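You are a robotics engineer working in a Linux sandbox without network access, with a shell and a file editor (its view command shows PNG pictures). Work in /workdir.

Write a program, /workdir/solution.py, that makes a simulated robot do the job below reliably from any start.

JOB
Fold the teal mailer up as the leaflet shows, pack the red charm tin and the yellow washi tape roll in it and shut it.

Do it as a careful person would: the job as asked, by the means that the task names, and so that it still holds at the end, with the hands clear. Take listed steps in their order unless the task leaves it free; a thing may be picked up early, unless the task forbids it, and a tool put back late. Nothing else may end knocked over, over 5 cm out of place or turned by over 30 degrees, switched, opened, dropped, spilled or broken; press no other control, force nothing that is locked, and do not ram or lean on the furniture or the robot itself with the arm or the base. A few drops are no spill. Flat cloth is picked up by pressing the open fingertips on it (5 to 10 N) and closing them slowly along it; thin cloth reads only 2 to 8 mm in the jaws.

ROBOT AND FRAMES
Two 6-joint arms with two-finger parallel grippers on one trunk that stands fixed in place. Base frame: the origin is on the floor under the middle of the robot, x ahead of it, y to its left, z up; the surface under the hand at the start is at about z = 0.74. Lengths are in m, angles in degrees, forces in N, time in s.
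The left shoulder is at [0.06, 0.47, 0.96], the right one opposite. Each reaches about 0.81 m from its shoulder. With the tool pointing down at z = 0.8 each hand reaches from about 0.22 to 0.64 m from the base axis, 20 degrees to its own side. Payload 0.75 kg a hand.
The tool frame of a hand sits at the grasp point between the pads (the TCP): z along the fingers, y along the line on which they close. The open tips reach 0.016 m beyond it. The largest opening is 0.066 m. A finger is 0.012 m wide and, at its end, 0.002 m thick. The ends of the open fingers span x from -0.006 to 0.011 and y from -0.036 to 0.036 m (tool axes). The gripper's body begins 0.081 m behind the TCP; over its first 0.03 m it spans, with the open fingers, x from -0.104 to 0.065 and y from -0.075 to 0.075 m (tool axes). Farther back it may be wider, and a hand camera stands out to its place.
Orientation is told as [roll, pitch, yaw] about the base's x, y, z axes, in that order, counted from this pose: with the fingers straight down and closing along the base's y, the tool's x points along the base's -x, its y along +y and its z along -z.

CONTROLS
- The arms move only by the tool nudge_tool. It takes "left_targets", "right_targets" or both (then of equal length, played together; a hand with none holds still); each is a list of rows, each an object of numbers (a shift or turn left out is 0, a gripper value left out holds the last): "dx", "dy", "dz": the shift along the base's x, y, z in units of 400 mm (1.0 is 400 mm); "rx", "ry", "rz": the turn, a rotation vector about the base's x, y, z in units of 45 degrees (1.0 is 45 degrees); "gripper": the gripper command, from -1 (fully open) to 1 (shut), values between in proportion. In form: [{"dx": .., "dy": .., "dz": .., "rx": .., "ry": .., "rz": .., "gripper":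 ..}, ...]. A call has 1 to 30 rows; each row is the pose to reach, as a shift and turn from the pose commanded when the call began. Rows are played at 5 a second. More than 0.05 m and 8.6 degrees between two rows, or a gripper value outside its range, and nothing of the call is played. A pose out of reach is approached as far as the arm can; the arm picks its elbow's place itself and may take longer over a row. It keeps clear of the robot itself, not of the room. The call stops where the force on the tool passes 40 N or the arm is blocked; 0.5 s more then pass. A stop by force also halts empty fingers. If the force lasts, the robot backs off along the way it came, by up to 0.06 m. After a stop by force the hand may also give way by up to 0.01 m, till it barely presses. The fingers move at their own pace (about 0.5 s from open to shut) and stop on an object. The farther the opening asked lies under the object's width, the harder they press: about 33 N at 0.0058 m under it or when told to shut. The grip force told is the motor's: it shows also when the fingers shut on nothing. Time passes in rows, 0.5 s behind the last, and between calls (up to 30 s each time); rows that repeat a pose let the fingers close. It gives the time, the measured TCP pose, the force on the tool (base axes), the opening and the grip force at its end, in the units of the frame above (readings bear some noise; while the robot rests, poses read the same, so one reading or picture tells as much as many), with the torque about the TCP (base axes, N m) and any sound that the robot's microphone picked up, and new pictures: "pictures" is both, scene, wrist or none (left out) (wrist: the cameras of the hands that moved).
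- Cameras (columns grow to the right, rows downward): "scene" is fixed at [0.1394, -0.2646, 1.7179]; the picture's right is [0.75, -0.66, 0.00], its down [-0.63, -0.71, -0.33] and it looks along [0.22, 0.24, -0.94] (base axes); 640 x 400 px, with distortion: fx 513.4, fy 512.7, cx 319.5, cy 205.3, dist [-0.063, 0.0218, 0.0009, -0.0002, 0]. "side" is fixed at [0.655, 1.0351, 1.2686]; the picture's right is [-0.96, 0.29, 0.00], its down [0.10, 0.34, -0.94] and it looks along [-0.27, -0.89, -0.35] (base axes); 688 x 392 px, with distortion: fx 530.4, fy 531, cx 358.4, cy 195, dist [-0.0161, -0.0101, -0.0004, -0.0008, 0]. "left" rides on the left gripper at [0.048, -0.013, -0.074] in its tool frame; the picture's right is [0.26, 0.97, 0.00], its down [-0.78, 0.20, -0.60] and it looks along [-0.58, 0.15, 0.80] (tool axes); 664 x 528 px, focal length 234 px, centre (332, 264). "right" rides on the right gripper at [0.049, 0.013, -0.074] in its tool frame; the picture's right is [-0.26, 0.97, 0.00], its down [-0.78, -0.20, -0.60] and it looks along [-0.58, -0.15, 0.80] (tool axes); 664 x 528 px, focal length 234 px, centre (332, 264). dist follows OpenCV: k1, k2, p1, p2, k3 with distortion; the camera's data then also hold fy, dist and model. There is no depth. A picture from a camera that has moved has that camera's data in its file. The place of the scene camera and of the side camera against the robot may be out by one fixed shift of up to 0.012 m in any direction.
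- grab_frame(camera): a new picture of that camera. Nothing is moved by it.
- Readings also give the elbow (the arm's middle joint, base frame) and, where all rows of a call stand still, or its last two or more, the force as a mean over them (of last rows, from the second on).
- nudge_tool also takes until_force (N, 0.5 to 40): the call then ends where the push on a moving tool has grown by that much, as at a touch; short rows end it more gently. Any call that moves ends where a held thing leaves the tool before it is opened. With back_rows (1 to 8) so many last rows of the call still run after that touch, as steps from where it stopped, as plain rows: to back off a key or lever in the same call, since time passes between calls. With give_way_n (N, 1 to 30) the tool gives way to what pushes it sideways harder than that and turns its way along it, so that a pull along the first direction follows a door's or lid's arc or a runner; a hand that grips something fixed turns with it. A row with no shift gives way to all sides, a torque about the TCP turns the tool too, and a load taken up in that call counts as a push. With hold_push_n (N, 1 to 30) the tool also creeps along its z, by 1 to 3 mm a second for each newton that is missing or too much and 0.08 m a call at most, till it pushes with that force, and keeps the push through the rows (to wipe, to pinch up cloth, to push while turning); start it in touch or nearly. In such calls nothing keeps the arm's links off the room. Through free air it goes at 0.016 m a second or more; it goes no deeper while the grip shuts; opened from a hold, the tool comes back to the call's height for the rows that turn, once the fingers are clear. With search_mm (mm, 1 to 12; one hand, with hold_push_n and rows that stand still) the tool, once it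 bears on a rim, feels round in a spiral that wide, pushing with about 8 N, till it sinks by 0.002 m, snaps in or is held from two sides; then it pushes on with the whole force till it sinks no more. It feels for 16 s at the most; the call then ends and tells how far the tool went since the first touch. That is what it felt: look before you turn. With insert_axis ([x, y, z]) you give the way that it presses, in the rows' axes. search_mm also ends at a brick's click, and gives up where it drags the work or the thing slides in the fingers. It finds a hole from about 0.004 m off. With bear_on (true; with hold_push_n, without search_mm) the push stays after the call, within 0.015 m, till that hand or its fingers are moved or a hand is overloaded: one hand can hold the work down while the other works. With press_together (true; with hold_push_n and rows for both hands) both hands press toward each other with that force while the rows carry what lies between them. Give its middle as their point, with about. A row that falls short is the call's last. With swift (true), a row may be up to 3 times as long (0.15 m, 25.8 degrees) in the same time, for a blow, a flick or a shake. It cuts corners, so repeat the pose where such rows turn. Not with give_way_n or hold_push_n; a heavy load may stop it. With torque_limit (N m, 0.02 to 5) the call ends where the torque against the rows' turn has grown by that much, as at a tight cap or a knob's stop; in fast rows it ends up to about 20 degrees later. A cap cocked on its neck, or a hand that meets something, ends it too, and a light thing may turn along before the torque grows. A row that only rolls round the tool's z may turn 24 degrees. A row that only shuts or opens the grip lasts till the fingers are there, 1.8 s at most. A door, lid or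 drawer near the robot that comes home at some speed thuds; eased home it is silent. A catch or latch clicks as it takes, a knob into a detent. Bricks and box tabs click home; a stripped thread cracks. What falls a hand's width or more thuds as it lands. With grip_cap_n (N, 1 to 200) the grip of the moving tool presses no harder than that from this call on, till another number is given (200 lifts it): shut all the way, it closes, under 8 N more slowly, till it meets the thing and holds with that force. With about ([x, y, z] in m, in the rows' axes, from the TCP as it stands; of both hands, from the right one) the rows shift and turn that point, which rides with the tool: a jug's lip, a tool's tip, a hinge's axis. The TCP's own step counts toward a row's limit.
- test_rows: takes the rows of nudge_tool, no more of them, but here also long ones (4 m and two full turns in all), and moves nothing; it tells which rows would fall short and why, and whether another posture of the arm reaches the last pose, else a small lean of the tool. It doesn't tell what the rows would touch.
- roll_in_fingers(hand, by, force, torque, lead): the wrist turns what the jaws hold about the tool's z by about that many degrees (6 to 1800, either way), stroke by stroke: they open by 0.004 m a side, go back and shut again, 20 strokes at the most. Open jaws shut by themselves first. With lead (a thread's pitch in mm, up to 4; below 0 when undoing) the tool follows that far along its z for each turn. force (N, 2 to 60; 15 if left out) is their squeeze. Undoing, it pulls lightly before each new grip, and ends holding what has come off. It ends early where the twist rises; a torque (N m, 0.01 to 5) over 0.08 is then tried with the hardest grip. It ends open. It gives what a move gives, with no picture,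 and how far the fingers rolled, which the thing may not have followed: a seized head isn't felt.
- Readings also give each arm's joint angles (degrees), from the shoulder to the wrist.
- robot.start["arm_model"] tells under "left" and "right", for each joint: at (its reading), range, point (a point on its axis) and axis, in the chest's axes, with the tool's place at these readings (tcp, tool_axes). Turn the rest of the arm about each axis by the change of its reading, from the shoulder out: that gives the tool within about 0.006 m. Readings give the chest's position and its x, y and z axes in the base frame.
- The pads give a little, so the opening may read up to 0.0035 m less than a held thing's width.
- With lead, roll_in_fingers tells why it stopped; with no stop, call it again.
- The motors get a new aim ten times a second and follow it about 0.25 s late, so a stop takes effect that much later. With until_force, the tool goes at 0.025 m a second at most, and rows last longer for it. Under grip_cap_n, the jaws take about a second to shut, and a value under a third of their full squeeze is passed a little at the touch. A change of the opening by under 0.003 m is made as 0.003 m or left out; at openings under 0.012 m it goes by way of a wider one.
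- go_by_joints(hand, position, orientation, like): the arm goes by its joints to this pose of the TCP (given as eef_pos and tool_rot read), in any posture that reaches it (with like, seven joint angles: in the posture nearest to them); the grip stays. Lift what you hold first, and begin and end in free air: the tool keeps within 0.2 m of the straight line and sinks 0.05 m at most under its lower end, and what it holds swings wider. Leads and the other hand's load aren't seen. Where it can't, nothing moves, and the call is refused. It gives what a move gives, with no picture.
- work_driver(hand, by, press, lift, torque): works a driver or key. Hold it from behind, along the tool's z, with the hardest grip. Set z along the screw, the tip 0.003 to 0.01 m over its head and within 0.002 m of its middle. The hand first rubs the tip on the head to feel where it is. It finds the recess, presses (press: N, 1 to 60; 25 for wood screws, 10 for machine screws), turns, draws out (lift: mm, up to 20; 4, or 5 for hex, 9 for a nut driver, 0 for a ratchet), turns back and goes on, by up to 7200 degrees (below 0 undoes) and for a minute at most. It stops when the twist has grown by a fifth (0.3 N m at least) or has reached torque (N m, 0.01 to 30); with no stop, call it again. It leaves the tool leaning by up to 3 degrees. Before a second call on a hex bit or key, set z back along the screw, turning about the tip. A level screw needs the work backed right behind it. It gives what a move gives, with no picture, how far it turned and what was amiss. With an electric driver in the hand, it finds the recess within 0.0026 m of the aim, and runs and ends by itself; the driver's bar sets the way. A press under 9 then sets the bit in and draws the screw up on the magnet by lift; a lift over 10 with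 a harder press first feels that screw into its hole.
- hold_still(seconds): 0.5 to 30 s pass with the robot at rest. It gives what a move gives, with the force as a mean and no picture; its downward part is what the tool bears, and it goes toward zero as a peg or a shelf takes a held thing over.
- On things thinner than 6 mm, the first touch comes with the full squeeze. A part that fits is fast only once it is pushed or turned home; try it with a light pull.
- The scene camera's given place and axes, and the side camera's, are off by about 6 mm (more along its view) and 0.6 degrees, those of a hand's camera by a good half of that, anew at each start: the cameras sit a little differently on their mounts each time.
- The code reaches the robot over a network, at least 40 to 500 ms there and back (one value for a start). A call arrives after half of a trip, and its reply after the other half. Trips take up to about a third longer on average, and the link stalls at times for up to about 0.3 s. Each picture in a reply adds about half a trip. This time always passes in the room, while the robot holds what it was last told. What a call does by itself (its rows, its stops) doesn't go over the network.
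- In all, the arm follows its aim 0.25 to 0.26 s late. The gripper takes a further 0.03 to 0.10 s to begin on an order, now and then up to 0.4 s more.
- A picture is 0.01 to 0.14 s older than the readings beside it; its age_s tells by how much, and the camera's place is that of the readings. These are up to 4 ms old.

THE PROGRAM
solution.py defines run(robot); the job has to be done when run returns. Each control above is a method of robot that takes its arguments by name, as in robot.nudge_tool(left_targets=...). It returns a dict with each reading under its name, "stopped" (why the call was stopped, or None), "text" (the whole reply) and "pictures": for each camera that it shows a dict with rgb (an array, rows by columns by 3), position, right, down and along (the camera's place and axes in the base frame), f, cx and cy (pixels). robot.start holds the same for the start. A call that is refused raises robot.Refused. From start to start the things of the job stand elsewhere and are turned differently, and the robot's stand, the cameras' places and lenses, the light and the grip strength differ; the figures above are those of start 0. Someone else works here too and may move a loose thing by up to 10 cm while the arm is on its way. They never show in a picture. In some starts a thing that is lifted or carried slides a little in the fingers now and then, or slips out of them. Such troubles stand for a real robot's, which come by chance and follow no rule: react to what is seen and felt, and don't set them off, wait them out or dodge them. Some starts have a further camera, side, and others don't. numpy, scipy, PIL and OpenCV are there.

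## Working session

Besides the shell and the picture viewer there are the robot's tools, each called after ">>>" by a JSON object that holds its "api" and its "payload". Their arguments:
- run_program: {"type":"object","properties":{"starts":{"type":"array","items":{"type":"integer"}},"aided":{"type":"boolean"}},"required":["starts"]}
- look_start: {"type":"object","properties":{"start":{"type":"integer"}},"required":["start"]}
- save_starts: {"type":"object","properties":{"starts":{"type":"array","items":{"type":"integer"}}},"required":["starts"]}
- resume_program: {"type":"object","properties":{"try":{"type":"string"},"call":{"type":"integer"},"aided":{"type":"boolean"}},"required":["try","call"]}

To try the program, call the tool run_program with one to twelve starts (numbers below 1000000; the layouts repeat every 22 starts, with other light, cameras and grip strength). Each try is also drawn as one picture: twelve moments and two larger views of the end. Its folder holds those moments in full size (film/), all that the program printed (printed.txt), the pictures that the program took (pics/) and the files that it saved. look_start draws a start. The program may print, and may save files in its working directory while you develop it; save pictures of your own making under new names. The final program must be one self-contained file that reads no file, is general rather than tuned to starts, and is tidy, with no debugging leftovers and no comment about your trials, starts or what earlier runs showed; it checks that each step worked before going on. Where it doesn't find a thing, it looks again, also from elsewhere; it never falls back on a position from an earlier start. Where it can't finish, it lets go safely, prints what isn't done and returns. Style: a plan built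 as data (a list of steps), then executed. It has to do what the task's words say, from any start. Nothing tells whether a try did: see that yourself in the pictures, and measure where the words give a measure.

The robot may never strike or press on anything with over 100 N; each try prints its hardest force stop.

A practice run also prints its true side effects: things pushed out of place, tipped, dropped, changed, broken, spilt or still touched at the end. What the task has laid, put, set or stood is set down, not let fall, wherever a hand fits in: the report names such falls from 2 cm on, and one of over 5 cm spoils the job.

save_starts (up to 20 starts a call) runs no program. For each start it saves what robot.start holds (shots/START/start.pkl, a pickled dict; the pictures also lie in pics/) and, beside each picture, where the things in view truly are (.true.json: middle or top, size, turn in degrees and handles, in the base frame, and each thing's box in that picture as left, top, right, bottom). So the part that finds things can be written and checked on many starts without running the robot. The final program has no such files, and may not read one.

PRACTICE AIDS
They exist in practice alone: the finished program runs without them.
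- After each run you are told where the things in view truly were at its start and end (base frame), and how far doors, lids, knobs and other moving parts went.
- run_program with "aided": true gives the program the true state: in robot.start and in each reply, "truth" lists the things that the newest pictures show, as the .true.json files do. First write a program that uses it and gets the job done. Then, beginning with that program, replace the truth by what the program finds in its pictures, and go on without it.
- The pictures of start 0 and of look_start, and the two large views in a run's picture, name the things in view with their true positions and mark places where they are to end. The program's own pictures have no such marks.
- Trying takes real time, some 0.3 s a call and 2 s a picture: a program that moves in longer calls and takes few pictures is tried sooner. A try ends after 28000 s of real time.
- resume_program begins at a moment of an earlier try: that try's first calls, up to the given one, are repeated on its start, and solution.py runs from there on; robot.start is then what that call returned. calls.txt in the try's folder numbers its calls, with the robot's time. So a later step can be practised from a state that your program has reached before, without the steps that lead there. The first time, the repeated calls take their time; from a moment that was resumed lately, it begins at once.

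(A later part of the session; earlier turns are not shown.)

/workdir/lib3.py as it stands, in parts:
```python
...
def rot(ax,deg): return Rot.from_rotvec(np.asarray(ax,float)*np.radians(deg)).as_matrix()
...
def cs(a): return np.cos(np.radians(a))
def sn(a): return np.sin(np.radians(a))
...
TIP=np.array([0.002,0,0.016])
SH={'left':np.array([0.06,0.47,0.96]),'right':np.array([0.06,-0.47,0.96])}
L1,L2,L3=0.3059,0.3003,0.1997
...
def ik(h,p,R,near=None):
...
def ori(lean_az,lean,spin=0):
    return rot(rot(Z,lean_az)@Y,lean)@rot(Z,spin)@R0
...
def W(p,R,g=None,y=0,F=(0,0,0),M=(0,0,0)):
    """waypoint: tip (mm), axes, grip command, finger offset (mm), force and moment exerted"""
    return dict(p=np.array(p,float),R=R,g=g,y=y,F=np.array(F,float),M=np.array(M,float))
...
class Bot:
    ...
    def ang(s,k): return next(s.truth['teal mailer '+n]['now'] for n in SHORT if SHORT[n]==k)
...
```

View /workdir/v/a.png

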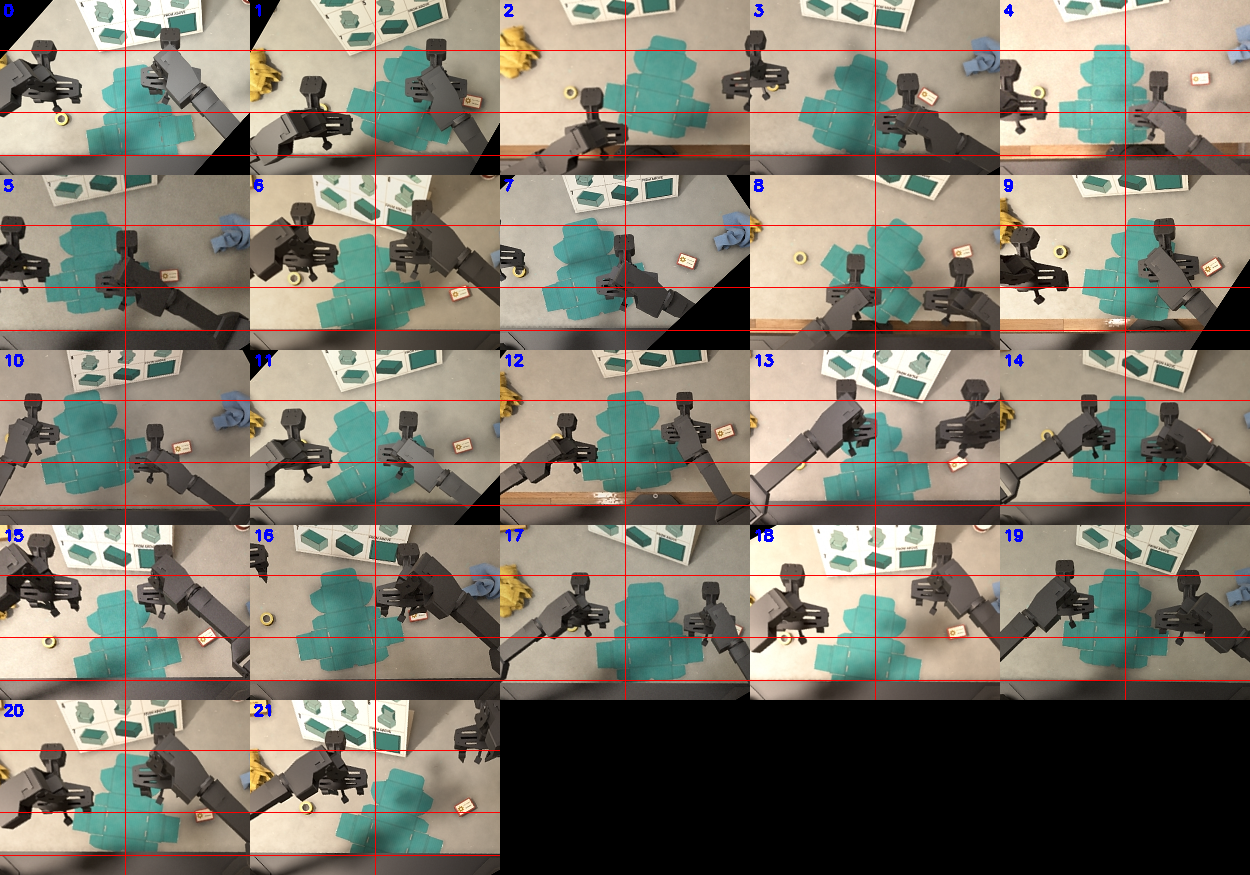

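```bash
cd /workdir
cat > model.py <<'EOF'
from lib3 import *
from scipy.spatial import ConvexHull
def sym(pts): return pts+[(u,-v) for u,v in pts[::-1]]
PAN={'base':(None,None,None,[(-56.5,-88.2),(56.5,-88.2),(56.5,88.2),(-56.5,88.2)]),
 'F':('base',(-56.5,0),Y,[(-56.5,85),(-115,85),(-115,-85),(-56.5,-85)]),
 'B':('base',(56.5,0),-Y,[(56.5,85),(115.5,85),(115.5,-85),(56.5,-85)]),
 'Lid':('B',(115.5,0),-Y,sym([(115.5,77),(225.3,77)])),
 'T':('Lid',(225.3,0),-Y,sym([(225.3,73),(261,72),(273,66),(278,54)]))}
for s,k in ((1,'L'),(-1,'R')):
    m=lambda P,a=1:[(a*u,s*v) for u,v in P]
    ear=[(59.5,85),(59.5,134),(63,137),(96.5,137),(109.5,113.5),(112,85)]
    PAN['e'+k+'F']=('F',(0,s*85),s*X,m(ear,-1)); PAN['e'+k+'B']=('B',(0,s*85),s*X,m(ear))
    PAN['o'+k]=('base',(0,s*88.2),s*X,m([(-56.5,88.2),(56.5,88.2),(56.5,147.3),(-56.5,147.3)]))
    PAN['t'+k]=('o'+k,(0,s*147.3),s*X,m([(-55,147.3),(55,147.3),(55,154.1),(-55,154.1)]))
    PAN['i'+k]=('t'+k,(0,s*154.1),s*X,m([(-53,154.1),(53,154.1),(51,211.5),(-51,211.5)]))
    PAN['w'+k]=('Lid',(0,s*77),s*X,m([(117,77),(117,86),(123,101),(139,117),(167,129),(199,128),(216,80),(216,77)]))
def frames(ang):
    T={}
    for n,(par,c,ax,_) in PAN.items():
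        if par is None: T[n]=(np.eye(3),np.zeros(3)); continue
        c=np.array([*c,1.5]); A=rot(ax,ang.get(n,0)); R,t=T[par]; T[n]=(R@A,R@(c-A@c)+t)
    return T
def place(ang,n,u,v,z=1.5):
    R,t=frames(ang)[n]; return R@[u,v,z]+t
def fill(poly,d=5):
    P=np.array(poly,float); out=[P[i]+(P[(i+1)%len(P)]-P[i])*t for i in range(len(P)) for t in np.arange(0,1,d/2/np.linalg.norm(P[(i+1)%len(P)]-P[i]))]
    g=np.array([(u,v) for u in np.arange(P[:,0].min(),P[:,0].max(),d) for v in np.arange(P[:,1].min(),P[:,1].max(),d)])
    E=ConvexHull(P).equations; g=g[(g@E[:,:2].T+E[:,2]).max(1)<0]
    P=np.vstack([out,g]); return np.c_[P,np.full(len(P),1.5)]
PTS={n:fill(p[3]) for n,p in PAN.items()}
def bx(x0,x1,y0,y1,z0,z1): return np.array([[x,y,z] for x in (x0,x1) for y in (y0,y1) for z in (z0,z1)],float)
from functools import lru_cache
@lru_cache(None)
def parts(h,w):
    P={}
    for s in (1,-1):
        a=w/2
        P['f+' if s>0 else 'f-']=np.array([[x,s*y,16] for x in (-3,7) for y in (a,a+2)]+[[x,s*y,-60] for x in (-34,20) for y in (a+7,a+33)]+[[x,s*y,-80] for x in (-25,20) for y in (a+7,a+33)],float)
    P['rail']=bx(-22,22,-75,75,-100,-78); P['motor']=bx(-28,28,-25,25,-215,-81); P['block']=bx(-108,-40,-23,23,-148,-98)
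    y=-13*SGN[h]; P['cam']=bx(25,65,y-10,y+10,-92,-68)
    out={}
    for n,V in P.items():
        H=ConvexHull(V); S=np.vstack([V[a]+(V[b]-V[a])*np.linspace(0,1,12)[:,None] for t in H.simplices for a,b in ((t[0],t[1]),(t[1],t[2]),(t[0],t[2]))])
        out[n]=(np.unique(np.round(H.equations,4),axis=0),np.unique(np.round(S),axis=0))
    return out
def tcp(w): return w['p']-w['R']@(TIP*1000+[0,w['y'],0])
def width(w): return int(round((1-w['g'])*33))
def dist(E,P): return (P@E[:,:3].T+E[:,3]).max(1).min()
def clear(hands,ang,C=(350,0)):
    """all clearances (mm) and arm postures"""
    T=frames(ang); D={}; Q={}; o=np.array([C[0],C[1],740.])
    for h,w in hands.items():
        p=tcp(w); R=w['R']; q=ik(h,(p+o)/1000,R); Q[h]=(q,np.linalg.norm((p+o)/1000-L3*R[:,2]-SH[h]))
        for n,(E,S) in parts(h,width(w)).items():
            S=S@R.T+p
            if n[0]!='f': D[h[0]+'.'+n,'table']=S[:,2].min()
            D[h[0]+'.'+n,'slab']=np.maximum(S[:,0]+C[0]-180,S[:,2]-93).min()
            for k,(A,t) in T.items(): D[h[0]+'.'+n,k]=dist(E,(PTS[k]@A.T+t-p)@R)-1.5
            if h=='left' and 'right' in hands:
                v=hands['right']
                for k,(E2,S2) in parts('right',width(v)).items():
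                    D['l.'+n,'r.'+k]=min(dist(E2,(S-tcp(v))@v['R']),dist(E,(S2@v['R'].T+tcp(v)-p)@R))
    return D,Q
def report(tag,hands,ang,C=(350,0),lim=10,skip=()):
    D,Q=clear(hands,ang,C)
    s=' '.join(f'{a}/{b}={d:.0f}' for (a,b),d in sorted(D.items(),key=lambda x:x[1]) if d<lim and not (a[2]=='f' and b=='base') and b not in skip)
    print(tag,'|',' '.join(f"{h[0]}:d{d*1000:.0f} q2={q[1]:.0f} w{q[3]:.0f},{q[4]:.0f},{q[5]:.0f}" for h,(q,d) in Q.items()),'|',s)
def lean(h,az,tilt,spin=0):
    """rail in the plane of the lean when spin=0"""
    return ori(az,tilt,(az-90*SGN[h]+180)%360-180+spin)
EOF
cat > p1.py <<'EOF'
from model import *
c=np.array([56.5,0,1.5]); rad=lambda a: X*cs(a)+Z*sn(a)
for C in ((300,0),):
  H=W((25,30,3),lean('left',100,35),1)
  report('a0',dict(left=H,right=W((80,-139,0),ori(-90,12),-1,-33)),{},C)
  report('a38',dict(left=H,right=W((80,-126,32),ori(-90,12),-1,-33)),dict(eRB=38),C)
  for a in (0,30,60,65):
    report(f'b{a}',dict(left=H,right=W(c+42*rad(a-4)+[0,-80,0],ori(-90,48),-1,-33)),dict(eRB=35,B=a),C)
C=(360,0)
for Hn,H in (('s180',W((-45,0,3),lean('left',90,56,-180),1)),('s0',W((-45,45,3),lean('left',110,56),1)),('F',W((-100,10,3),lean('left',90,56,-180),1))):
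  for a in (30,60,90,110,125,140):
    report(f'{Hn} c{a}',dict(left=H,right=W(c+48*rad(a-7)+[0,-72,0],lean('right',-82,57),1)),dict(eRB=50,B=a),C,skip=('B','eRB'))
EOF
python3 p1.py
```

```text
a0 | l:d404 q2=37 w77,16,-10 r:d453 q2=38 w13,40,35 | r.f-/eRB=1 r.f+/B=9
a38 | l:d404 q2=37 w77,16,-10 r:d463 q2=35 w12,45,38 | r.f-/eRB=-1
b0 | l:d404 q2=37 w77,16,-10 r:d427 q2=41 w85,37,-36 | r.f-/eRB=-5 r.f-/B=-2 r.f-/wR=9 r.f-/Lid=10
b30 | l:d404 q2=37 w77,16,-10 r:d421 q2=38 w83,37,-32 | r.f-/eRB=-5 r.f-/B=-3 r.f-/wR=3 r.f-/Lid=10
b60 | l:d404 q2=37 w77,16,-10 r:d409 q2=34 w83,36,-31 | l.block/wL=-9 r.f-/eRB=-3 r.f-/B=-3 r.f-/wR=4 r.motor/wR=9
b65 | l:d404 q2=37 w77,16,-10 r:d406 q2=33 w83,36,-31 | l.block/wL=-16 r.f-/eRB=-3 r.f-/B=-2 r.f-/wR=4 r.motor/wR=4 r.f+/wR=6 r.rail/wR=6 r.f+/Lid=7 l.block/Lid=9
s180 c30 | l:d398 q2=44 w120,39,118 r:d488 q2=52 w78,54,-37 | l.rail/oL=-7 l.rail/eLF=-7 l.rail/table=-7 r.f-/wR=-5 r.f+/wR=-4 r.f+/Lid=-2 l.f-/F=1 l.f+/F=3 r.f-/Lid=5 l.rail/tL=7 r.rail/table=9
s180 c60 | l:d398 q2=44 w120,39,118 r:d471 q2=48 w78,54,-37 | r.f+/wR=-14 l.rail/oL=-7 l.rail/eLF=-7 l.rail/table=-7 r.f+/Lid=-0 l.f-/F=1 r.f-/wR=1 r.rail/wR=2 l.f+/F=3 r.motor/wR=4 l.rail/tL=7 r.f-/Lid=7
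s180 c90 | l:d398 q2=44 w120,39,118 r:d450 q2=44 w81,52,-40 | l.rail/oL=-7 l.rail/eLF=-7 l.rail/table=-7 r.f+/wR=-6 r.rail/wR=-5 r.f+/Lid=-0 l.f-/F=1 r.f-/wR=2 l.f+/F=3 r.f-/Lid=6 l.rail/tL=7 r.cam/wR=8 r.motor/wR=8
s180 c110 | l:d398 q2=44 w120,39,118 r:d436 q2=42 w84,51,-43 | l.rail/oL=-7 l.rail/eLF=-7 l.rail/table=-7 l.f-/F=1 r.f+/Lid=2 r.f+/wR=2 r.f-/wR=3 r.cam/wR=3 l.f+/F=3 r.f-/Lid=6 l.rail/tL=7
s180 c125 | l:d398 q2=44 w120,39,118 r:d426 q2=42 w86,51,-45 | l.rail/oL=-7 l.rail/eLF=-7 l.rail/table=-7 l.rail/Lid=-5 l.motor/wL=-5 l.cam/wL=-2 l.cam/Lid=1 l.f-/F=1 l.f+/F=3 r.f+/Lid=4 r.f-/Lid=5 r.f+/wR=5 r.f-/wR=5 l.cam/eLB=5 l.rail/wL=6 r.cam/wR=6 l.rail/T=6 l.rail/tL=7 l.motor/Lid=8
s180 c140 | l:d398 q2=44 w120,39,118 r:d419 q2=42 w88,50,-48 | l.motor/wL=-26 l.rail/Lid=-12 l.rail/wL=-12 l.cam/wL=-11 l.motor/Lid=-9 l.rail/oL=-7 l.rail/eLF=-7 l.rail/table=-7 l.f+/Lid=-5 l.cam/eLB=-5 l.cam/Lid=-5 l.f-/F=1 l.rail/T=2 l.f+/wL=3 l.f+/F=3 r.f+/Lid=6 r.f-/Lid=6 r.f+/wR=7 r.f-/wR=7 l.rail/tL=7
s0 c30 | l:d337 q2=40 w158,41,-83 r:d488 q2=52 w78,54,-37 | l.rail/table=-7 r.f-/wR=-5 r.f+/wR=-4 r.f+/Lid=-2 l.f+/F=0 l.f-/F=4 r.f-/Lid=5 l.rail/iL=5 l.rail/tL=6 l.f+/oL=6 l.f+/eLF=7 l.rail/eLF=7 r.rail/table=9
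s0 c60 | l:d337 q2=40 w158,41,-83 r:d471 q2=48 w78,54,-37 | r.f+/wR=-14 l.rail/table=-7 r.f+/Lid=-0 l.f+/F=0 r.f-/wR=1 r.rail/wR=2 r.motor/wR=4 l.f-/F=4 l.rail/iL=5 l.rail/tL=6 l.f+/oL=6 l.f+/eLF=7 l.rail/eLF=7 r.f-/Lid=7
s0 c90 | l:d337 q2=40 w158,41,-83 r:d450 q2=44 w81,52,-40 | l.rail/table=-7 r.f+/wR=-6 r.rail/wR=-5 r.f+/Lid=-0 l.f+/F=0 r.f-/wR=2 l.f-/F=4 l.rail/iL=5 l.rail/tL=6 l.f+/oL=6 r.f-/Lid=6 l.f+/eLF=7 l.rail/eLF=7 r.cam/wR=8 r.motor/wR=8
s0 c110 | l:d337 q2=40 w158,41,-83 r:d436 q2=42 w84,51,-43 | l.rail/table=-7 l.f+/F=0 r.f+/Lid=2 r.f+/wR=2 r.f-/wR=3 r.cam/wR=3 l.f-/F=4 l.rail/iL=5 l.rail/tL=6 r.f-/Lid=6 l.f+/oL=6 l.f+/eLF=7 l.rail/eLF=7
s0 c125 | l:d337 q2=40 w158,41,-83 r:d426 q2=42 w86,51,-45 | l.rail/table=-7 l.f+/F=0 l.rail/wL=4 r.f+/Lid=4 l.f-/F=4 r.f-/Lid=5 r.f+/wR=5 r.f-/wR=5 l.rail/iL=5 l.rail/tL=6 r.cam/wR=6 l.f+/oL=6 l.f+/eLF=7 l.rail/eLF=7 l.rail/Lid=8
s0 c140 | l:d337 q2=40 w158,41,-83 r:d419 q2=42 w88,50,-48 | l.rail/wL=-12 l.rail/table=-7 l.f-/wL=-2 l.motor/wL=-2 l.rail/Lid=-0 l.rail/T=0 l.f+/F=0 l.f-/F=4 l.rail/iL=5 l.rail/tL=6 r.f+/Lid=6 r.f-/Lid=6 l.f+/oL=6 l.block/wL=6 r.f+/wR=7 r.f-/wR=7 l.f+/eLF=7 l.rail/eLF=7
F c30 | l:d357 q2=41 w133,41,107 r:d488 q2=52 w78,54,-37 | l.block/slab=-30 l.rail/eLF=-7 l.rail/table=-7 r.f-/wR=-5 r.f+/wR=-4 r.f+/Lid=-2 l.f-/F=-1 l.f+/F=-0 r.f-/Lid=5 r.rail/table=9
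F c60 | l:d357 q2=41 w133,41,107 r:d471 q2=48 w78,54,-37 | l.block/slab=-30 r.f+/wR=-14 l.rail/eLF=-7 l.rail/table=-7 l.f-/F=-1 l.f+/F=-0 r.f+/Lid=-0 r.f-/wR=1 r.rail/wR=2 r.motor/wR=4 r.f-/Lid=7
F c90 | l:d357 q2=41 w133,41,107 r:d450 q2=44 w81,52,-40 | l.block/slab=-30 l.rail/eLF=-7 l.rail/table=-7 r.f+/wR=-6 r.rail/wR=-5 l.f-/F=-1 l.f+/F=-0 r.f+/Lid=-0 r.f-/wR=2 r.f-/Lid=6 r.cam/wR=8 r.motor/wR=8
F c110 | l:d357 q2=41 w133,41,107 r:d436 q2=42 w84,51,-43 | l.block/slab=-30 l.rail/eLF=-7 l.rail/table=-7 l.f-/F=-1 l.f+/F=-0 r.f+/Lid=2 r.f+/wR=2 r.f-/wR=3 r.cam/wR=3 r.f-/Lid=6
F c125 | l:d357 q2=41 w133,41,107 r:d426 q2=42 w86,51,-45 | l.block/slab=-30 l.rail/eLF=-7 l.rail/table=-7 l.f-/F=-1 l.f+/F=-0 r.f+/Lid=4 r.f-/Lid=5 r.f+/wR=5 r.f-/wR=5 r.cam/wR=6
F c140 | l:d357 q2=41 w133,41,107 r:d419 q2=42 w88,50,-48 | l.block/slab=-30 l.rail/eLF=-7 l.rail/table=-7 l.rail/T=-6 l.f-/F=-1 l.f+/F=-0 l.rail/Lid=6 r.f+/Lid=6 r.f-/Lid=6 r.f+/wR=7 r.f-/wR=7 l.cam/wL=8
```

```bash
cd /workdir; ls; cat lib3.py
```

```text
an1.py
an2.py
e1.py
e10.py
e11.py
e12.py
e2.py
e3.py
e4.py
e5.py
e6.py
e7.py
e8.py
e9.py
geo.py
hand.py
kin.py
kinlib.py
lib0.py
lib1.py
lib2.py
lib3.py
model.py
mont.py
ov.py
p1.py
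pics
res.py
resume.pkl
runs
shots
solution.py
start0
util.py
v
import numpy as np, cv2, pickle, time, os, re
from scipy.spatial.transform import Rotation as Rot
np.set_printoptions(precision=1, suppress=True, linewidth=200)
R0=np.diag([-1.,1.,-1.])
X,Y,Z=np.eye(3)
def rot(ax,deg): return Rot.from_rotvec(np.asarray(ax,float)*np.radians(deg)).as_matrix()
def rpy2R(r): return Rot.from_euler('xyz',r,degrees=True).as_matrix()@R0
def cs(a): return np.cos(np.radians(a))
def sn(a): return np.sin(np.radians(a))
SIDES=('left','right'); SGN={'left':1,'right':-1}
TIP=np.array([0.002,0,0.016])
SH={'left':np.array([0.06,0.47,0.96]),'right':np.array([0.06,-0.47,0.96])}
L1,L2,L3=0.3059,0.3003,0.1997
KP=np.array([78,180,300,50,80,15.])
def ik(h,p,R,near=None):
    w=p-L3*R[:,2]-SH[h]; az=np.arctan2(w[1],w[0]); r=np.hypot(w[0],w[1]); d=min(np.linalg.norm(w),L1+L2-1e-6)
    a=np.arctan2(r,w[2])-np.arccos((L1**2+d**2-L2**2)/(2*L1*d))
    b=np.arctan2(r,w[2])+np.arccos((L2**2+d**2-L1**2)/(2*L2*d))
    q2=np.degrees(a)-11.31; q4=np.degrees(b)-q2
    F=rot(Z,np.degrees(az))@rot(Y,np.degrees(b))
    q5,q6,q7=Rot.from_matrix(F.T@R).as_euler('ZYZ',degrees=True); s=-SGN[h]
    q=np.array([s*np.degrees(az),q2,q4,s*q5,q6,s*q7])
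    if near is None: return q
    c=[near+(x-near+180)%360-180 for x in (q,q*[1,1,1,1,-1,1]+[0,0,0,180,0,180])]
    return min(c,key=lambda x:np.abs(x-near).sum())
def chain(h,q):
    s=-SGN[h]; A=rot(Z,s*q[0]); y=A[:,1]; o=SH[h]
    e=o+A@rot(Y,q[1]+11.31)@Z*L1; F=A@rot(Y,q[1]+q[2]); w=e+F[:,2]*L2
    G=F@rot(Z,s*q[3]); H=G@rot(Y,q[4]); R=H@rot(Z,s*q[5])
    return np.array([s*Z,y,y,s*F[:,2],G[:,1],s*H[:,2]]),np.array([o,o,e,w,w,w]),w+L3*R[:,2],R
def fk(h,q): return chain(h,q)[2:]
def torques(h,q,at,F,M=(0,0,0)):
    ax,pt,p,R=chain(h,q); return np.cross(ax,p+R@at-pt)@F+ax@np.array(M,float)
SHORT={'front wall':'F','back wall':'B','lid':'Lid','tuck flap':'T','left front ear':'eLF','right front ear':'eRF','left back ear':'eLB','right back ear':'eRB','left outer wall':'oL','left wall top':'tL','left inner wall':'iL','right outer wall':'oR','right wall top':'tR','right inner wall':'iR','left lid wing':'wL','right lid wing':'wR'}
def ori(lean_az,lean,spin=0):
    return rot(rot(Z,lean_az)@Y,lean)@rot(Z,spin)@R0
def slerp(Ra,Rb,t): return Rot.from_rotvec(t*Rot.from_matrix(Rb@Ra.T).as_rotvec()).as_matrix()@Ra
def W(p,R,g=None,y=0,F=(0,0,0),M=(0,0,0)):
    """waypoint: tip (mm), axes, grip command, finger offset (mm), force and moment exerted"""
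    return dict(p=np.array(p,float),R=R,g=g,y=y,F=np.array(F,float),M=np.array(M,float))
def opening(mm): return 1-mm/33
class Bot:
    def __init__(s,robot):
        s.r=robot; s.last=robot.start; s.truth={}; s.note(s.last); s.log=[]
        s.variant=int(os.getcwd().split('start')[-1].split('_')[0])//22
        s.sag={h:np.array([0,1.1,0.3,0,0.05,0]) for h in SIDES}
        s.band={h:np.array([0.1,0.85,0.5,0.3,0.25,0.2]) for h in SIDES}
        s.off={h:np.zeros(3) for h in SIDES}; s.cmd={}; s.aim={}; s.q={}; s.dir={}; s.load={}
        for h in SIDES: s.resync(h,sag=True)
        if os.path.exists('/workdir/resume.pkl') and robot.start['clock']>0:
            st=pickle.load(open('/workdir/resume.pkl','rb'))
            for k,v in st.items(): setattr(s,k,v)
            s.note(s.last)
        else: s.frame(); s.n=0
        s.hist={}
    def keep(s):
        s.n+=1
        s.hist[s.n]=pickle.loads(pickle.dumps({k:getattr(s,k) for k in ('sag','band','off','cmd','aim','q','dir','o','M','n','truth','load')}))
        s.log.append({h:dict(qc=ik(h,*s.cmd[h],s.qm(h)),q=s.qm(h),f=s.last[h+'_wrist_force'],m=s.last[h+'_moment']) for h in SIDES})
        pickle.dump(s.hist,open('hist.pkl','wb')); pickle.dump(s.log,open('log.pkl','wb'))
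    def resync(s,h,sag=False):
        s.aim[h]=(s.pos(h),s.R(h)); s.q[h]=s.qm(h); s.dir[h]=np.zeros(6); s.load[h]=np.zeros(9)
        s.cmd[h]=fk(h,s.q[h]-s.sag[h]) if sag else s.aim[h]
    def home(s,h,p,R):
        rpy=Rot.from_matrix(R@R0).as_euler('xyz',degrees=True); q=ik(h,p,R)
        s.note(s.r.go_by_joints(hand=h,position=list(map(float,p)),orientation=rpy.tolist(),like=np.insert(q,2,0).tolist()))
        s.resync(h); s.cmd[h]=(np.array(p,float),R); s.keep()
    def qm(s,h): return ik(h,s.pos(h),s.R(h),np.array(s.last[h+'_joint angles'])[[0,1,3,4,5,6]])
    def frame(s):
        m=s.truth['teal mailer']; s.o=np.array(m['centre'][:2]+[0.74]); s.M=rot(Z,(m['yaw']+180)%180-90)
    def note(s,rep):
        if 'left_eef_pos' in rep: s.last=rep
        s.fresh=[]
        for t in rep.get('truth',[]) or []:
            s.truth[t['name']]=t; s.fresh.append(t['name'])
    def ang(s,k): return next(s.truth['teal mailer '+n]['now'] for n in SHORT if SHORT[n]==k)
    def pos(s,h): return np.array(s.last[h+'_eef_pos'])
    def R(s,h): return rpy2R(s.last[h+'_tool_rot'])
    def tip(s,h,y=0): return s.M.T@(s.pos(h)+s.R(h)@(TIP+[0,y/1000,0])-s.o)*1000-s.off[h]
    def lag(s,h): return s.M.T@(s.pos(h)+s.R(h)@TIP-s.aim[h][0]-s.aim[h][1]@TIP)*1000
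    def force(s,h):
        """force exerted, from the joints' deflection"""
        q=s.qm(h); tau=KP*np.radians(ik(h,*s.cmd[h],q)+s.sag[h]-s.band[h]*s.dir[h]-q)
        J=np.array([torques(h,q,s.load[h][6:] if s.load[h][8] else TIP,e) for e in np.eye(3)]).T; w=1/(KP*s.band[h])
        return s.M.T@np.linalg.lstsq(J*w[:,None],tau*w,rcond=None)[0]
    def pose(s,h,w):
        R=s.M@w['R']; at=TIP+[0,w['y']/1000,0]
        return s.o+s.M@(w['p']+s.off[h])/1000-R@at,R,np.r_[s.M@w['F'],s.M@w['M'],at]
    def show(s,tag='',hands=SIDES):
        m=s.truth['teal mailer']
        a=' '.join(f"{SHORT[n[12:]]}={s.truth[n]['now']:.0f}" for n in sorted(s.fresh) if n[12:] in SHORT and abs(s.truth[n]['now'])>1.5)
        d=s.M.T@(np.array(m['centre'])-s.o)*1000
        I=lambda v:','.join(f'{x:.0f}' for x in np.round(v)+0)
        t=' '.join(f"{h[0]}:e({I(s.lag(h))}) F({I(s.force(h))})" for h in hands)
        print(f"{s.n} {tag}|{t}|{I(d)} y{(m['yaw']+180)%180-90-np.degrees(np.arctan2(s.M[1,0],s.M[0,0])):.0f}"+(f" t{m['tilt']}" if m['tilt'] else '')+f"|{a}")
    def play(s,paths,learn=False,**kw):
        n=max(len(p) for p in paths.values())
        paths={h:p+[p[-1]]*(n-len(p)) for h,p in paths.items()}
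        for i in range(0,n,30):
            k2=dict(kw); rows={}; new={}; each={h:[] for h in paths}
            if i+30<n: k2.pop('pictures',None)
            for h,path in paths.items():
                q,dr=s.q[h],s.dir[h]; p0,Ra=s.cmd[h]; out=[]; run=np.zeros(6)
                for p,R,g,ld in path[i:i+30]:
                    q1=ik(h,p,R,q); dq=q1-q; dr=np.clip(dr+dq/0.1,-1,1); q=q1; run=np.where(run*dq<0,dq,run+dq)
                    pc,Rc=fk(h,q-s.sag[h]+s.band[h]*dr+np.degrees(torques(h,q,ld[6:],ld[:3],ld[3:6])/KP))
                    row=dict(zip(('dx','dy','dz','rx','ry','rz'),map(float,np.r_[(pc-p0)/0.4,Rot.from_matrix(Rc@Ra.T).as_rotvec(degrees=True)/45])))
                    if g is not None: row['gripper']=float(g)
                    out.append(row); each[h].append((q,dr,(pc,Rc),(p,R),ld))
                rows[h+'_targets']=out; new[h]=(q,dr,(pc,Rc),(p,R),ld,run)
            rep=s.r.nudge_tool(**rows,**k2); s.note(rep)
            bad=None
            for l in rep['text'].split('\n'):
                if 'reach' in l or 'sound' in l or 'heard' in l or 'click' in l: print('  !',l[:150])
                if 'out of reach' in l: bad=int(re.search(r'row (\d+)',l).group(1))
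            for h in paths: s.q[h],s.dir[h],s.cmd[h],s.aim[h],s.load[h]=new[h][:5] if bad is None else each[h][bad-1]
            if rep['stopped']:
                print('  STOPPED',str(rep['stopped'])[:90])
                for h in SIDES: s.resync(h,sag=True)
            if rep['stopped'] or bad: s.keep(); break
            if learn and i+30>=n:
                for h in paths:
                    e=(s.qm(h)-s.q[h])*(np.abs(new[h][5])>1.0)*0.35
                    e=np.clip(e,-0.3,0.3); s.sag[h]=s.sag[h]+e; s.band[h]=np.maximum(s.band[h]-e*s.dir[h],0.05)
            s.keep()
        return rep
    def go(s,step=25,astep=6,fstep=3,rest=1,**kw):
        tg={h:kw.pop(h) for h in SIDES if h in kw}
        tg={h:(t if isinstance(t,list) else [t]) for h,t in tg.items()}
        N=max(len(t) for t in tg.values()); tg={h:t+[t[-1]]*(N-len(t)) for h,t in tg.items()}
        paths={h:[] for h in tg}; cur={h:(*s.aim[h],s.load[h]) for h in tg}
        for k in range(N):
            nxt={h:s.pose(h,t[k]) for h,t in tg.items()}
            n=int(np.ceil(max(max(np.linalg.norm(nxt[h][0]-cur[h][0])*1000/step,np.degrees(Rot.from_matrix(nxt[h][1]@cur[h][1].T).magnitude())/astep,np.linalg.norm((nxt[h][2]-cur[h][2])[:3]*[1,1,0.5])/fstep,0.5) for h in tg)))
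            for h,t in tg.items():
                (p0,Ra,la),(p,R,lb)=cur[h],nxt[h]; at=lb[6:]
                for j in range(1,n+1):
                    a=j/n; Rj=slerp(Ra,R,a); paths[h].append(((p0+Ra@at)*(1-a)+(p+R@at)*a-Rj@at,Rj,t[k]['g'],np.r_[(la*(1-a)+lb*a)[:6],at]))
                cur[h]=nxt[h]
        return s.play({h:p+[p[-1]]*rest for h,p in paths.items()},**kw)
    def snap(s,cam):
        s.note(s.r.grab_frame(camera=cam)); s.keep()
    def park(s):
        for h in SIDES: s.home(h,np.array([0.33,SGN[h]*0.25,0.95]),R0)
```

```bash
cd /workdir; cat model.py; cat p1.py; cat e10.py; cat e12.py; cat res.py
```

```text
from lib3 import *
from scipy.spatial import ConvexHull
def sym(pts): return pts+[(u,-v) for u,v in pts[::-1]]
PAN={'base':(None,None,None,[(-56.5,-88.2),(56.5,-88.2),(56.5,88.2),(-56.5,88.2)]),
 'F':('base',(-56.5,0),Y,[(-56.5,85),(-115,85),(-115,-85),(-56.5,-85)]),
 'B':('base',(56.5,0),-Y,[(56.5,85),(115.5,85),(115.5,-85),(56.5,-85)]),
 'Lid':('B',(115.5,0),-Y,sym([(115.5,77),(225.3,77)])),
 'T':('Lid',(225.3,0),-Y,sym([(225.3,73),(261,72),(273,66),(278,54)]))}
for s,k in ((1,'L'),(-1,'R')):
    m=lambda P,a=1:[(a*u,s*v) for u,v in P]
    ear=[(59.5,85),(59.5,134),(63,137),(96.5,137),(109.5,113.5),(112,85)]
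    PAN['e'+k+'F']=('F',(0,s*85),s*X,m(ear,-1)); PAN['e'+k+'B']=('B',(0,s*85),s*X,m(ear))
    PAN['o'+k]=('base',(0,s*88.2),s*X,m([(-56.5,88.2),(56.5,88.2),(56.5,147.3),(-56.5,147.3)]))
    PAN['t'+k]=('o'+k,(0,s*147.3),s*X,m([(-55,147.3),(55,147.3),(55,154.1),(-55,154.1)]))
    PAN['i'+k]=('t'+k,(0,s*154.1),s*X,m([(-53,154.1),(53,154.1),(51,211.5),(-51,211.5)]))
    PAN['w'+k]=('Lid',(0,s*77),s*X,m([(117,77),(117,86),(123,101),(139,117),(167,129),(199,128),(216,80),(216,77)]))
def frames(ang):
    T={}
    for n,(par,c,ax,_) in PAN.items():
        if par is None: T[n]=(np.eye(3),np.zeros(3)); continue
        c=np.array([*c,1.5]); A=rot(ax,ang.get(n,0)); R,t=T[par]; T[n]=(R@A,R@(c-A@c)+t)
    return T
def place(ang,n,u,v,z=1.5):
    R,t=frames(ang)[n]; return R@[u,v,z]+t
def fill(poly,d=5):
    P=np.array(poly,float); out=[P[i]+(P[(i+1)%len(P)]-P[i])*t for i in range(len(P)) for t in np.arange(0,1,d/2/np.linalg.norm(P[(i+1)%len(P)]-P[i]))]
    g=np.array([(u,v) for u in np.arange(P[:,0].min(),P[:,0].max(),d) for v in np.arange(P[:,1].min(),P[:,1].max(),d)])
    E=ConvexHull(P).equations; g=g[(g@E[:,:2].T+E[:,2]).max(1)<0]
    P=np.vstack([out,g]); return np.c_[P,np.full(len(P),1.5)]
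PTS={n:fill(p[3]) for n,p in PAN.items()}
def bx(x0,x1,y0,y1,z0,z1): return np.array([[x,y,z] for x in (x0,x1) for y in (y0,y1) for z in (z0,z1)],float)
from functools import lru_cache
@lru_cache(None)
def parts(h,w):
    P={}
    for s in (1,-1):
        a=w/2
        P['f+' if s>0 else 'f-']=np.array([[x,s*y,16] for x in (-3,7) for y in (a,a+2)]+[[x,s*y,-60] for x in (-34,20) for y in (a+7,a+33)]+[[x,s*y,-80] for x in (-25,20) for y in (a+7,a+33)],float)
    P['rail']=bx(-22,22,-75,75,-100,-78); P['motor']=bx(-28,28,-25,25,-215,-81); P['block']=bx(-108,-40,-23,23,-148,-98)
    y=-13*SGN[h]; P['cam']=bx(25,65,y-10,y+10,-92,-68)
    out={}
    for n,V in P.items():
        H=ConvexHull(V); S=np.vstack([V[a]+(V[b]-V[a])*np.linspace(0,1,12)[:,None] for t in H.simplices for a,b in ((t[0],t[1]),(t[1],t[2]),(t[0],t[2]))])
        out[n]=(np.unique(np.round(H.equations,4),axis=0),np.unique(np.round(S),axis=0))
    return out
def tcp(w): return w['p']-w['R']@(TIP*1000+[0,w['y'],0])
def width(w): return int(round((1-w['g'])*33))
def dist(E,P): return (P@E[:,:3].T+E[:,3]).max(1).min()
def clear(hands,ang,C=(350,0)):
    """all clearances (mm) and arm postures"""
    T=frames(ang); D={}; Q={}; o=np.array([C[0],C[1],740.])
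    for h,w in hands.items():
        p=tcp(w); R=w['R']; q=ik(h,(p+o)/1000,R); Q[h]=(q,np.linalg.norm((p+o)/1000-L3*R[:,2]-SH[h]))
        for n,(E,S) in parts(h,width(w)).items():
            S=S@R.T+p
            if n[0]!='f': D[h[0]+'.'+n,'table']=S[:,2].min()
            D[h[0]+'.'+n,'slab']=np.maximum(S[:,0]+C[0]-180,S[:,2]-93).min()
            for k,(A,t) in T.items(): D[h[0]+'.'+n,k]=dist(E,(PTS[k]@A.T+t-p)@R)-1.5
            if h=='left' and 'right' in hands:
                v=hands['right']
                for k,(E2,S2) in parts('right',width(v)).items():
                    D['l.'+n,'r.'+k]=min(dist(E2,(S-tcp(v))@v['R']),dist(E,(S2@v['R'].T+tcp(v)-p)@R))
    return D,Q
def report(tag,hands,ang,C=(350,0),lim=10,skip=()):
    D,Q=clear(hands,ang,C)
    s=' '.join(f'{a}/{b}={d:.0f}' for (a,b),d in sorted(D.items(),key=lambda x:x[1]) if d<lim and not (a[2]=='f' and b=='base') and b not in skip)
    print(tag,'|',' '.join(f"{h[0]}:d{d*1000:.0f} q2={q[1]:.0f} w{q[3]:.0f},{q[4]:.0f},{q[5]:.0f}" for h,(q,d) in Q.items()),'|',s)
def lean(h,az,tilt,spin=0):
    """rail in the plane of the lean when spin=0"""
    return ori(az,tilt,(az-90*SGN[h]+180)%360-180+spin)
from model import *
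c=np.array([56.5,0,1.5]); rad=lambda a: X*cs(a)+Z*sn(a)
for C in ((300,0),):
  H=W((25,30,3),lean('left',100,35),1)
  report('a0',dict(left=H,right=W((80,-139,0),ori(-90,12),-1,-33)),{},C)
  report('a38',dict(left=H,right=W((80,-126,32),ori(-90,12),-1,-33)),dict(eRB=38),C)
  for a in (0,30,60,65):
    report(f'b{a}',dict(left=H,right=W(c+42*rad(a-4)+[0,-80,0],ori(-90,48),-1,-33)),dict(eRB=35,B=a),C)
C=(360,0)
for Hn,H in (('s180',W((-45,0,3),lean('left',90,56,-180),1)),('s0',W((-45,45,3),lean('left',110,56),1)),('F',W((-100,10,3),lean('left',90,56,-180),1))):
  for a in (30,60,90,110,125,140):
    report(f'{Hn} c{a}',dict(left=H,right=W(c+48*rad(a-7)+[0,-72,0],lean('right',-82,57),1)),dict(eRB=50,B=a),C,skip=('B','eRB'))
def flap(b,h,c,az,r,spin,hold,RH,fa,ft,N,key):
    o='left' if h=='right' else 'right'
    c=np.array([*c,0.]); d=rot(Z,az)@X; R=ori(az,12,spin); y=33*np.sign(R[:,1]@d); hold=np.array([*hold,3.])
    H=lambda f=0: W(hold,RH,1,F=f*d-N*Z)
    rad=lambda a: d*cs(a)+Z*sn(a)
    tan=lambda a: -d*sn(a)+Z*cs(a)
    b.go(**{o:W(hold+Z*20,RH,1),h:W(c+d*(r+8)+Z*60,R,-1,y)},learn=True)
    b.go(**{o:H(),h:W(c+d*(r+8)+Z*12,R,-1,y)},step=8); b.frame()
    for k in range(2):
        b.go(**{h:W(c+d*(r+8),R,-1,y,F=(0,0,-6))},step=6); b.off[h][2]+=b.tip(h,y)[2]
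        b.go(**{h:W(c+d*r,R,-1,y,F=-d*fa-4*Z),o:H(fa+1)},step=4,rest=2); b.show('pre')
        t=b.tip(h,y); c1=t-d*r; c1[2]=0; a=0
        for goal in (12,24,36):
            f=fa*-rad((a+goal)/2)+min(goal/18,1)*ft*tan(goal)
            b.go(**{h:W(c1+r*rad(goal),R,-1,y,F=f),o:H(-f@d*0.8)},step=4)
            t=b.tip(h,y)-c1; a=np.degrees(np.arctan2(t[2],t@d)); b.show(f'a {a:.0f} r {np.hypot(t[2],t@d):.0f}',[h])
        b.go(**{h:W(c1+r*rad(a)+d*10,R,-1,y),o:H()},step=8)
        b.go(**{h:[W(c+d*(r+15)+Z*25,R,-1,y),W(c+d*(r+8)+Z*8,R,-1,y)]},step=10); b.show('rest',[]); b.frame() if 0 else None
        if b.ang(key)>8: break
    R=ori(az,22,spin); a0=b.ang(key)
    for top in (90,115,140):
        a0=b.ang(key); rr=42
        if a0<40: b.go(**{h:[W(c+d*(r+8)+Z*3,R,-1,y),W(c+d*(r-5)+Z*3,R,-1,y,F=-d*2),W(c+rr*rad(25),R,-1,y,F=-d*ft*1.2)],o:H(ft)},step=6); b.show('under',[h])
        ex=np.zeros(3)
        for a in [x for x in (50,70,90,115,140) if a0<x<=top]:
            f=tan(a)*ft*r/rr
            b.go(**{h:W(c+rr*rad(a-3)+ex,R,-1,y,F=f),o:H(-f@d*0.7)},step=8); b.show(f'push {a}',[h])
            ex=ex-0.5*b.lag(h)*0
        b.go(**{h:[W(c+rr*rad(a)+Z*0,R,-1,y) for a in range(top-20,30,-20)],o:H()},step=12); b.show('back',[]); b.snap('side')
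def run(robot):
    b=Bot(robot); b.park(); b.snap('scene')
    if b.variant==0: flap(b,'right',(78,-85),-90,52,0,(78,75),ori(90,35),6,1.7,13,'eRB')
    if b.variant==1: flap(b,'right',(185,-77),-90,52,0,(180,65),ori(110,35),8,3.3,14,'wR')
    if b.variant==2: flap(b,'right',(-56.5,-45),180,58,90,(-20,70),ori(110,40),10,4.7,18,'F')
def run(robot):
    b=Bot(robot); h='right'; c=np.array([185,-77,0.]); d=-Y; R=ori(-90,22); y=-33
    rad=lambda a: d*cs(a)+Z*sn(a)
    def back(): b.go(right=[W(c+42*rad(a)+Z*3,R,-1,y) for a in (120,90,60,35)],step=14); b.show('back',[])
    def over(): b.go(right=[W(c+42*rad(a),R,-1,y) for a in (70,100)]+[W(c+42*rad(137),R,-1,y,F=(0,2.6,-3.1))],step=14); b.show('over',[h])
    robot.hold_still(seconds=5); b.snap('side'); b.show('held',[h]); back()
    over(); back()
    over(); robot.hold_still(seconds=20); b.snap('side'); b.show('held',[h]); back()
import pickle,sys
pickle.dump(pickle.load(open(f'/workdir/runs/{sys.argv[1]}/hist.pkl','rb'))[int(sys.argv[2])],open('/workdir/resume.pkl','wb'))
```

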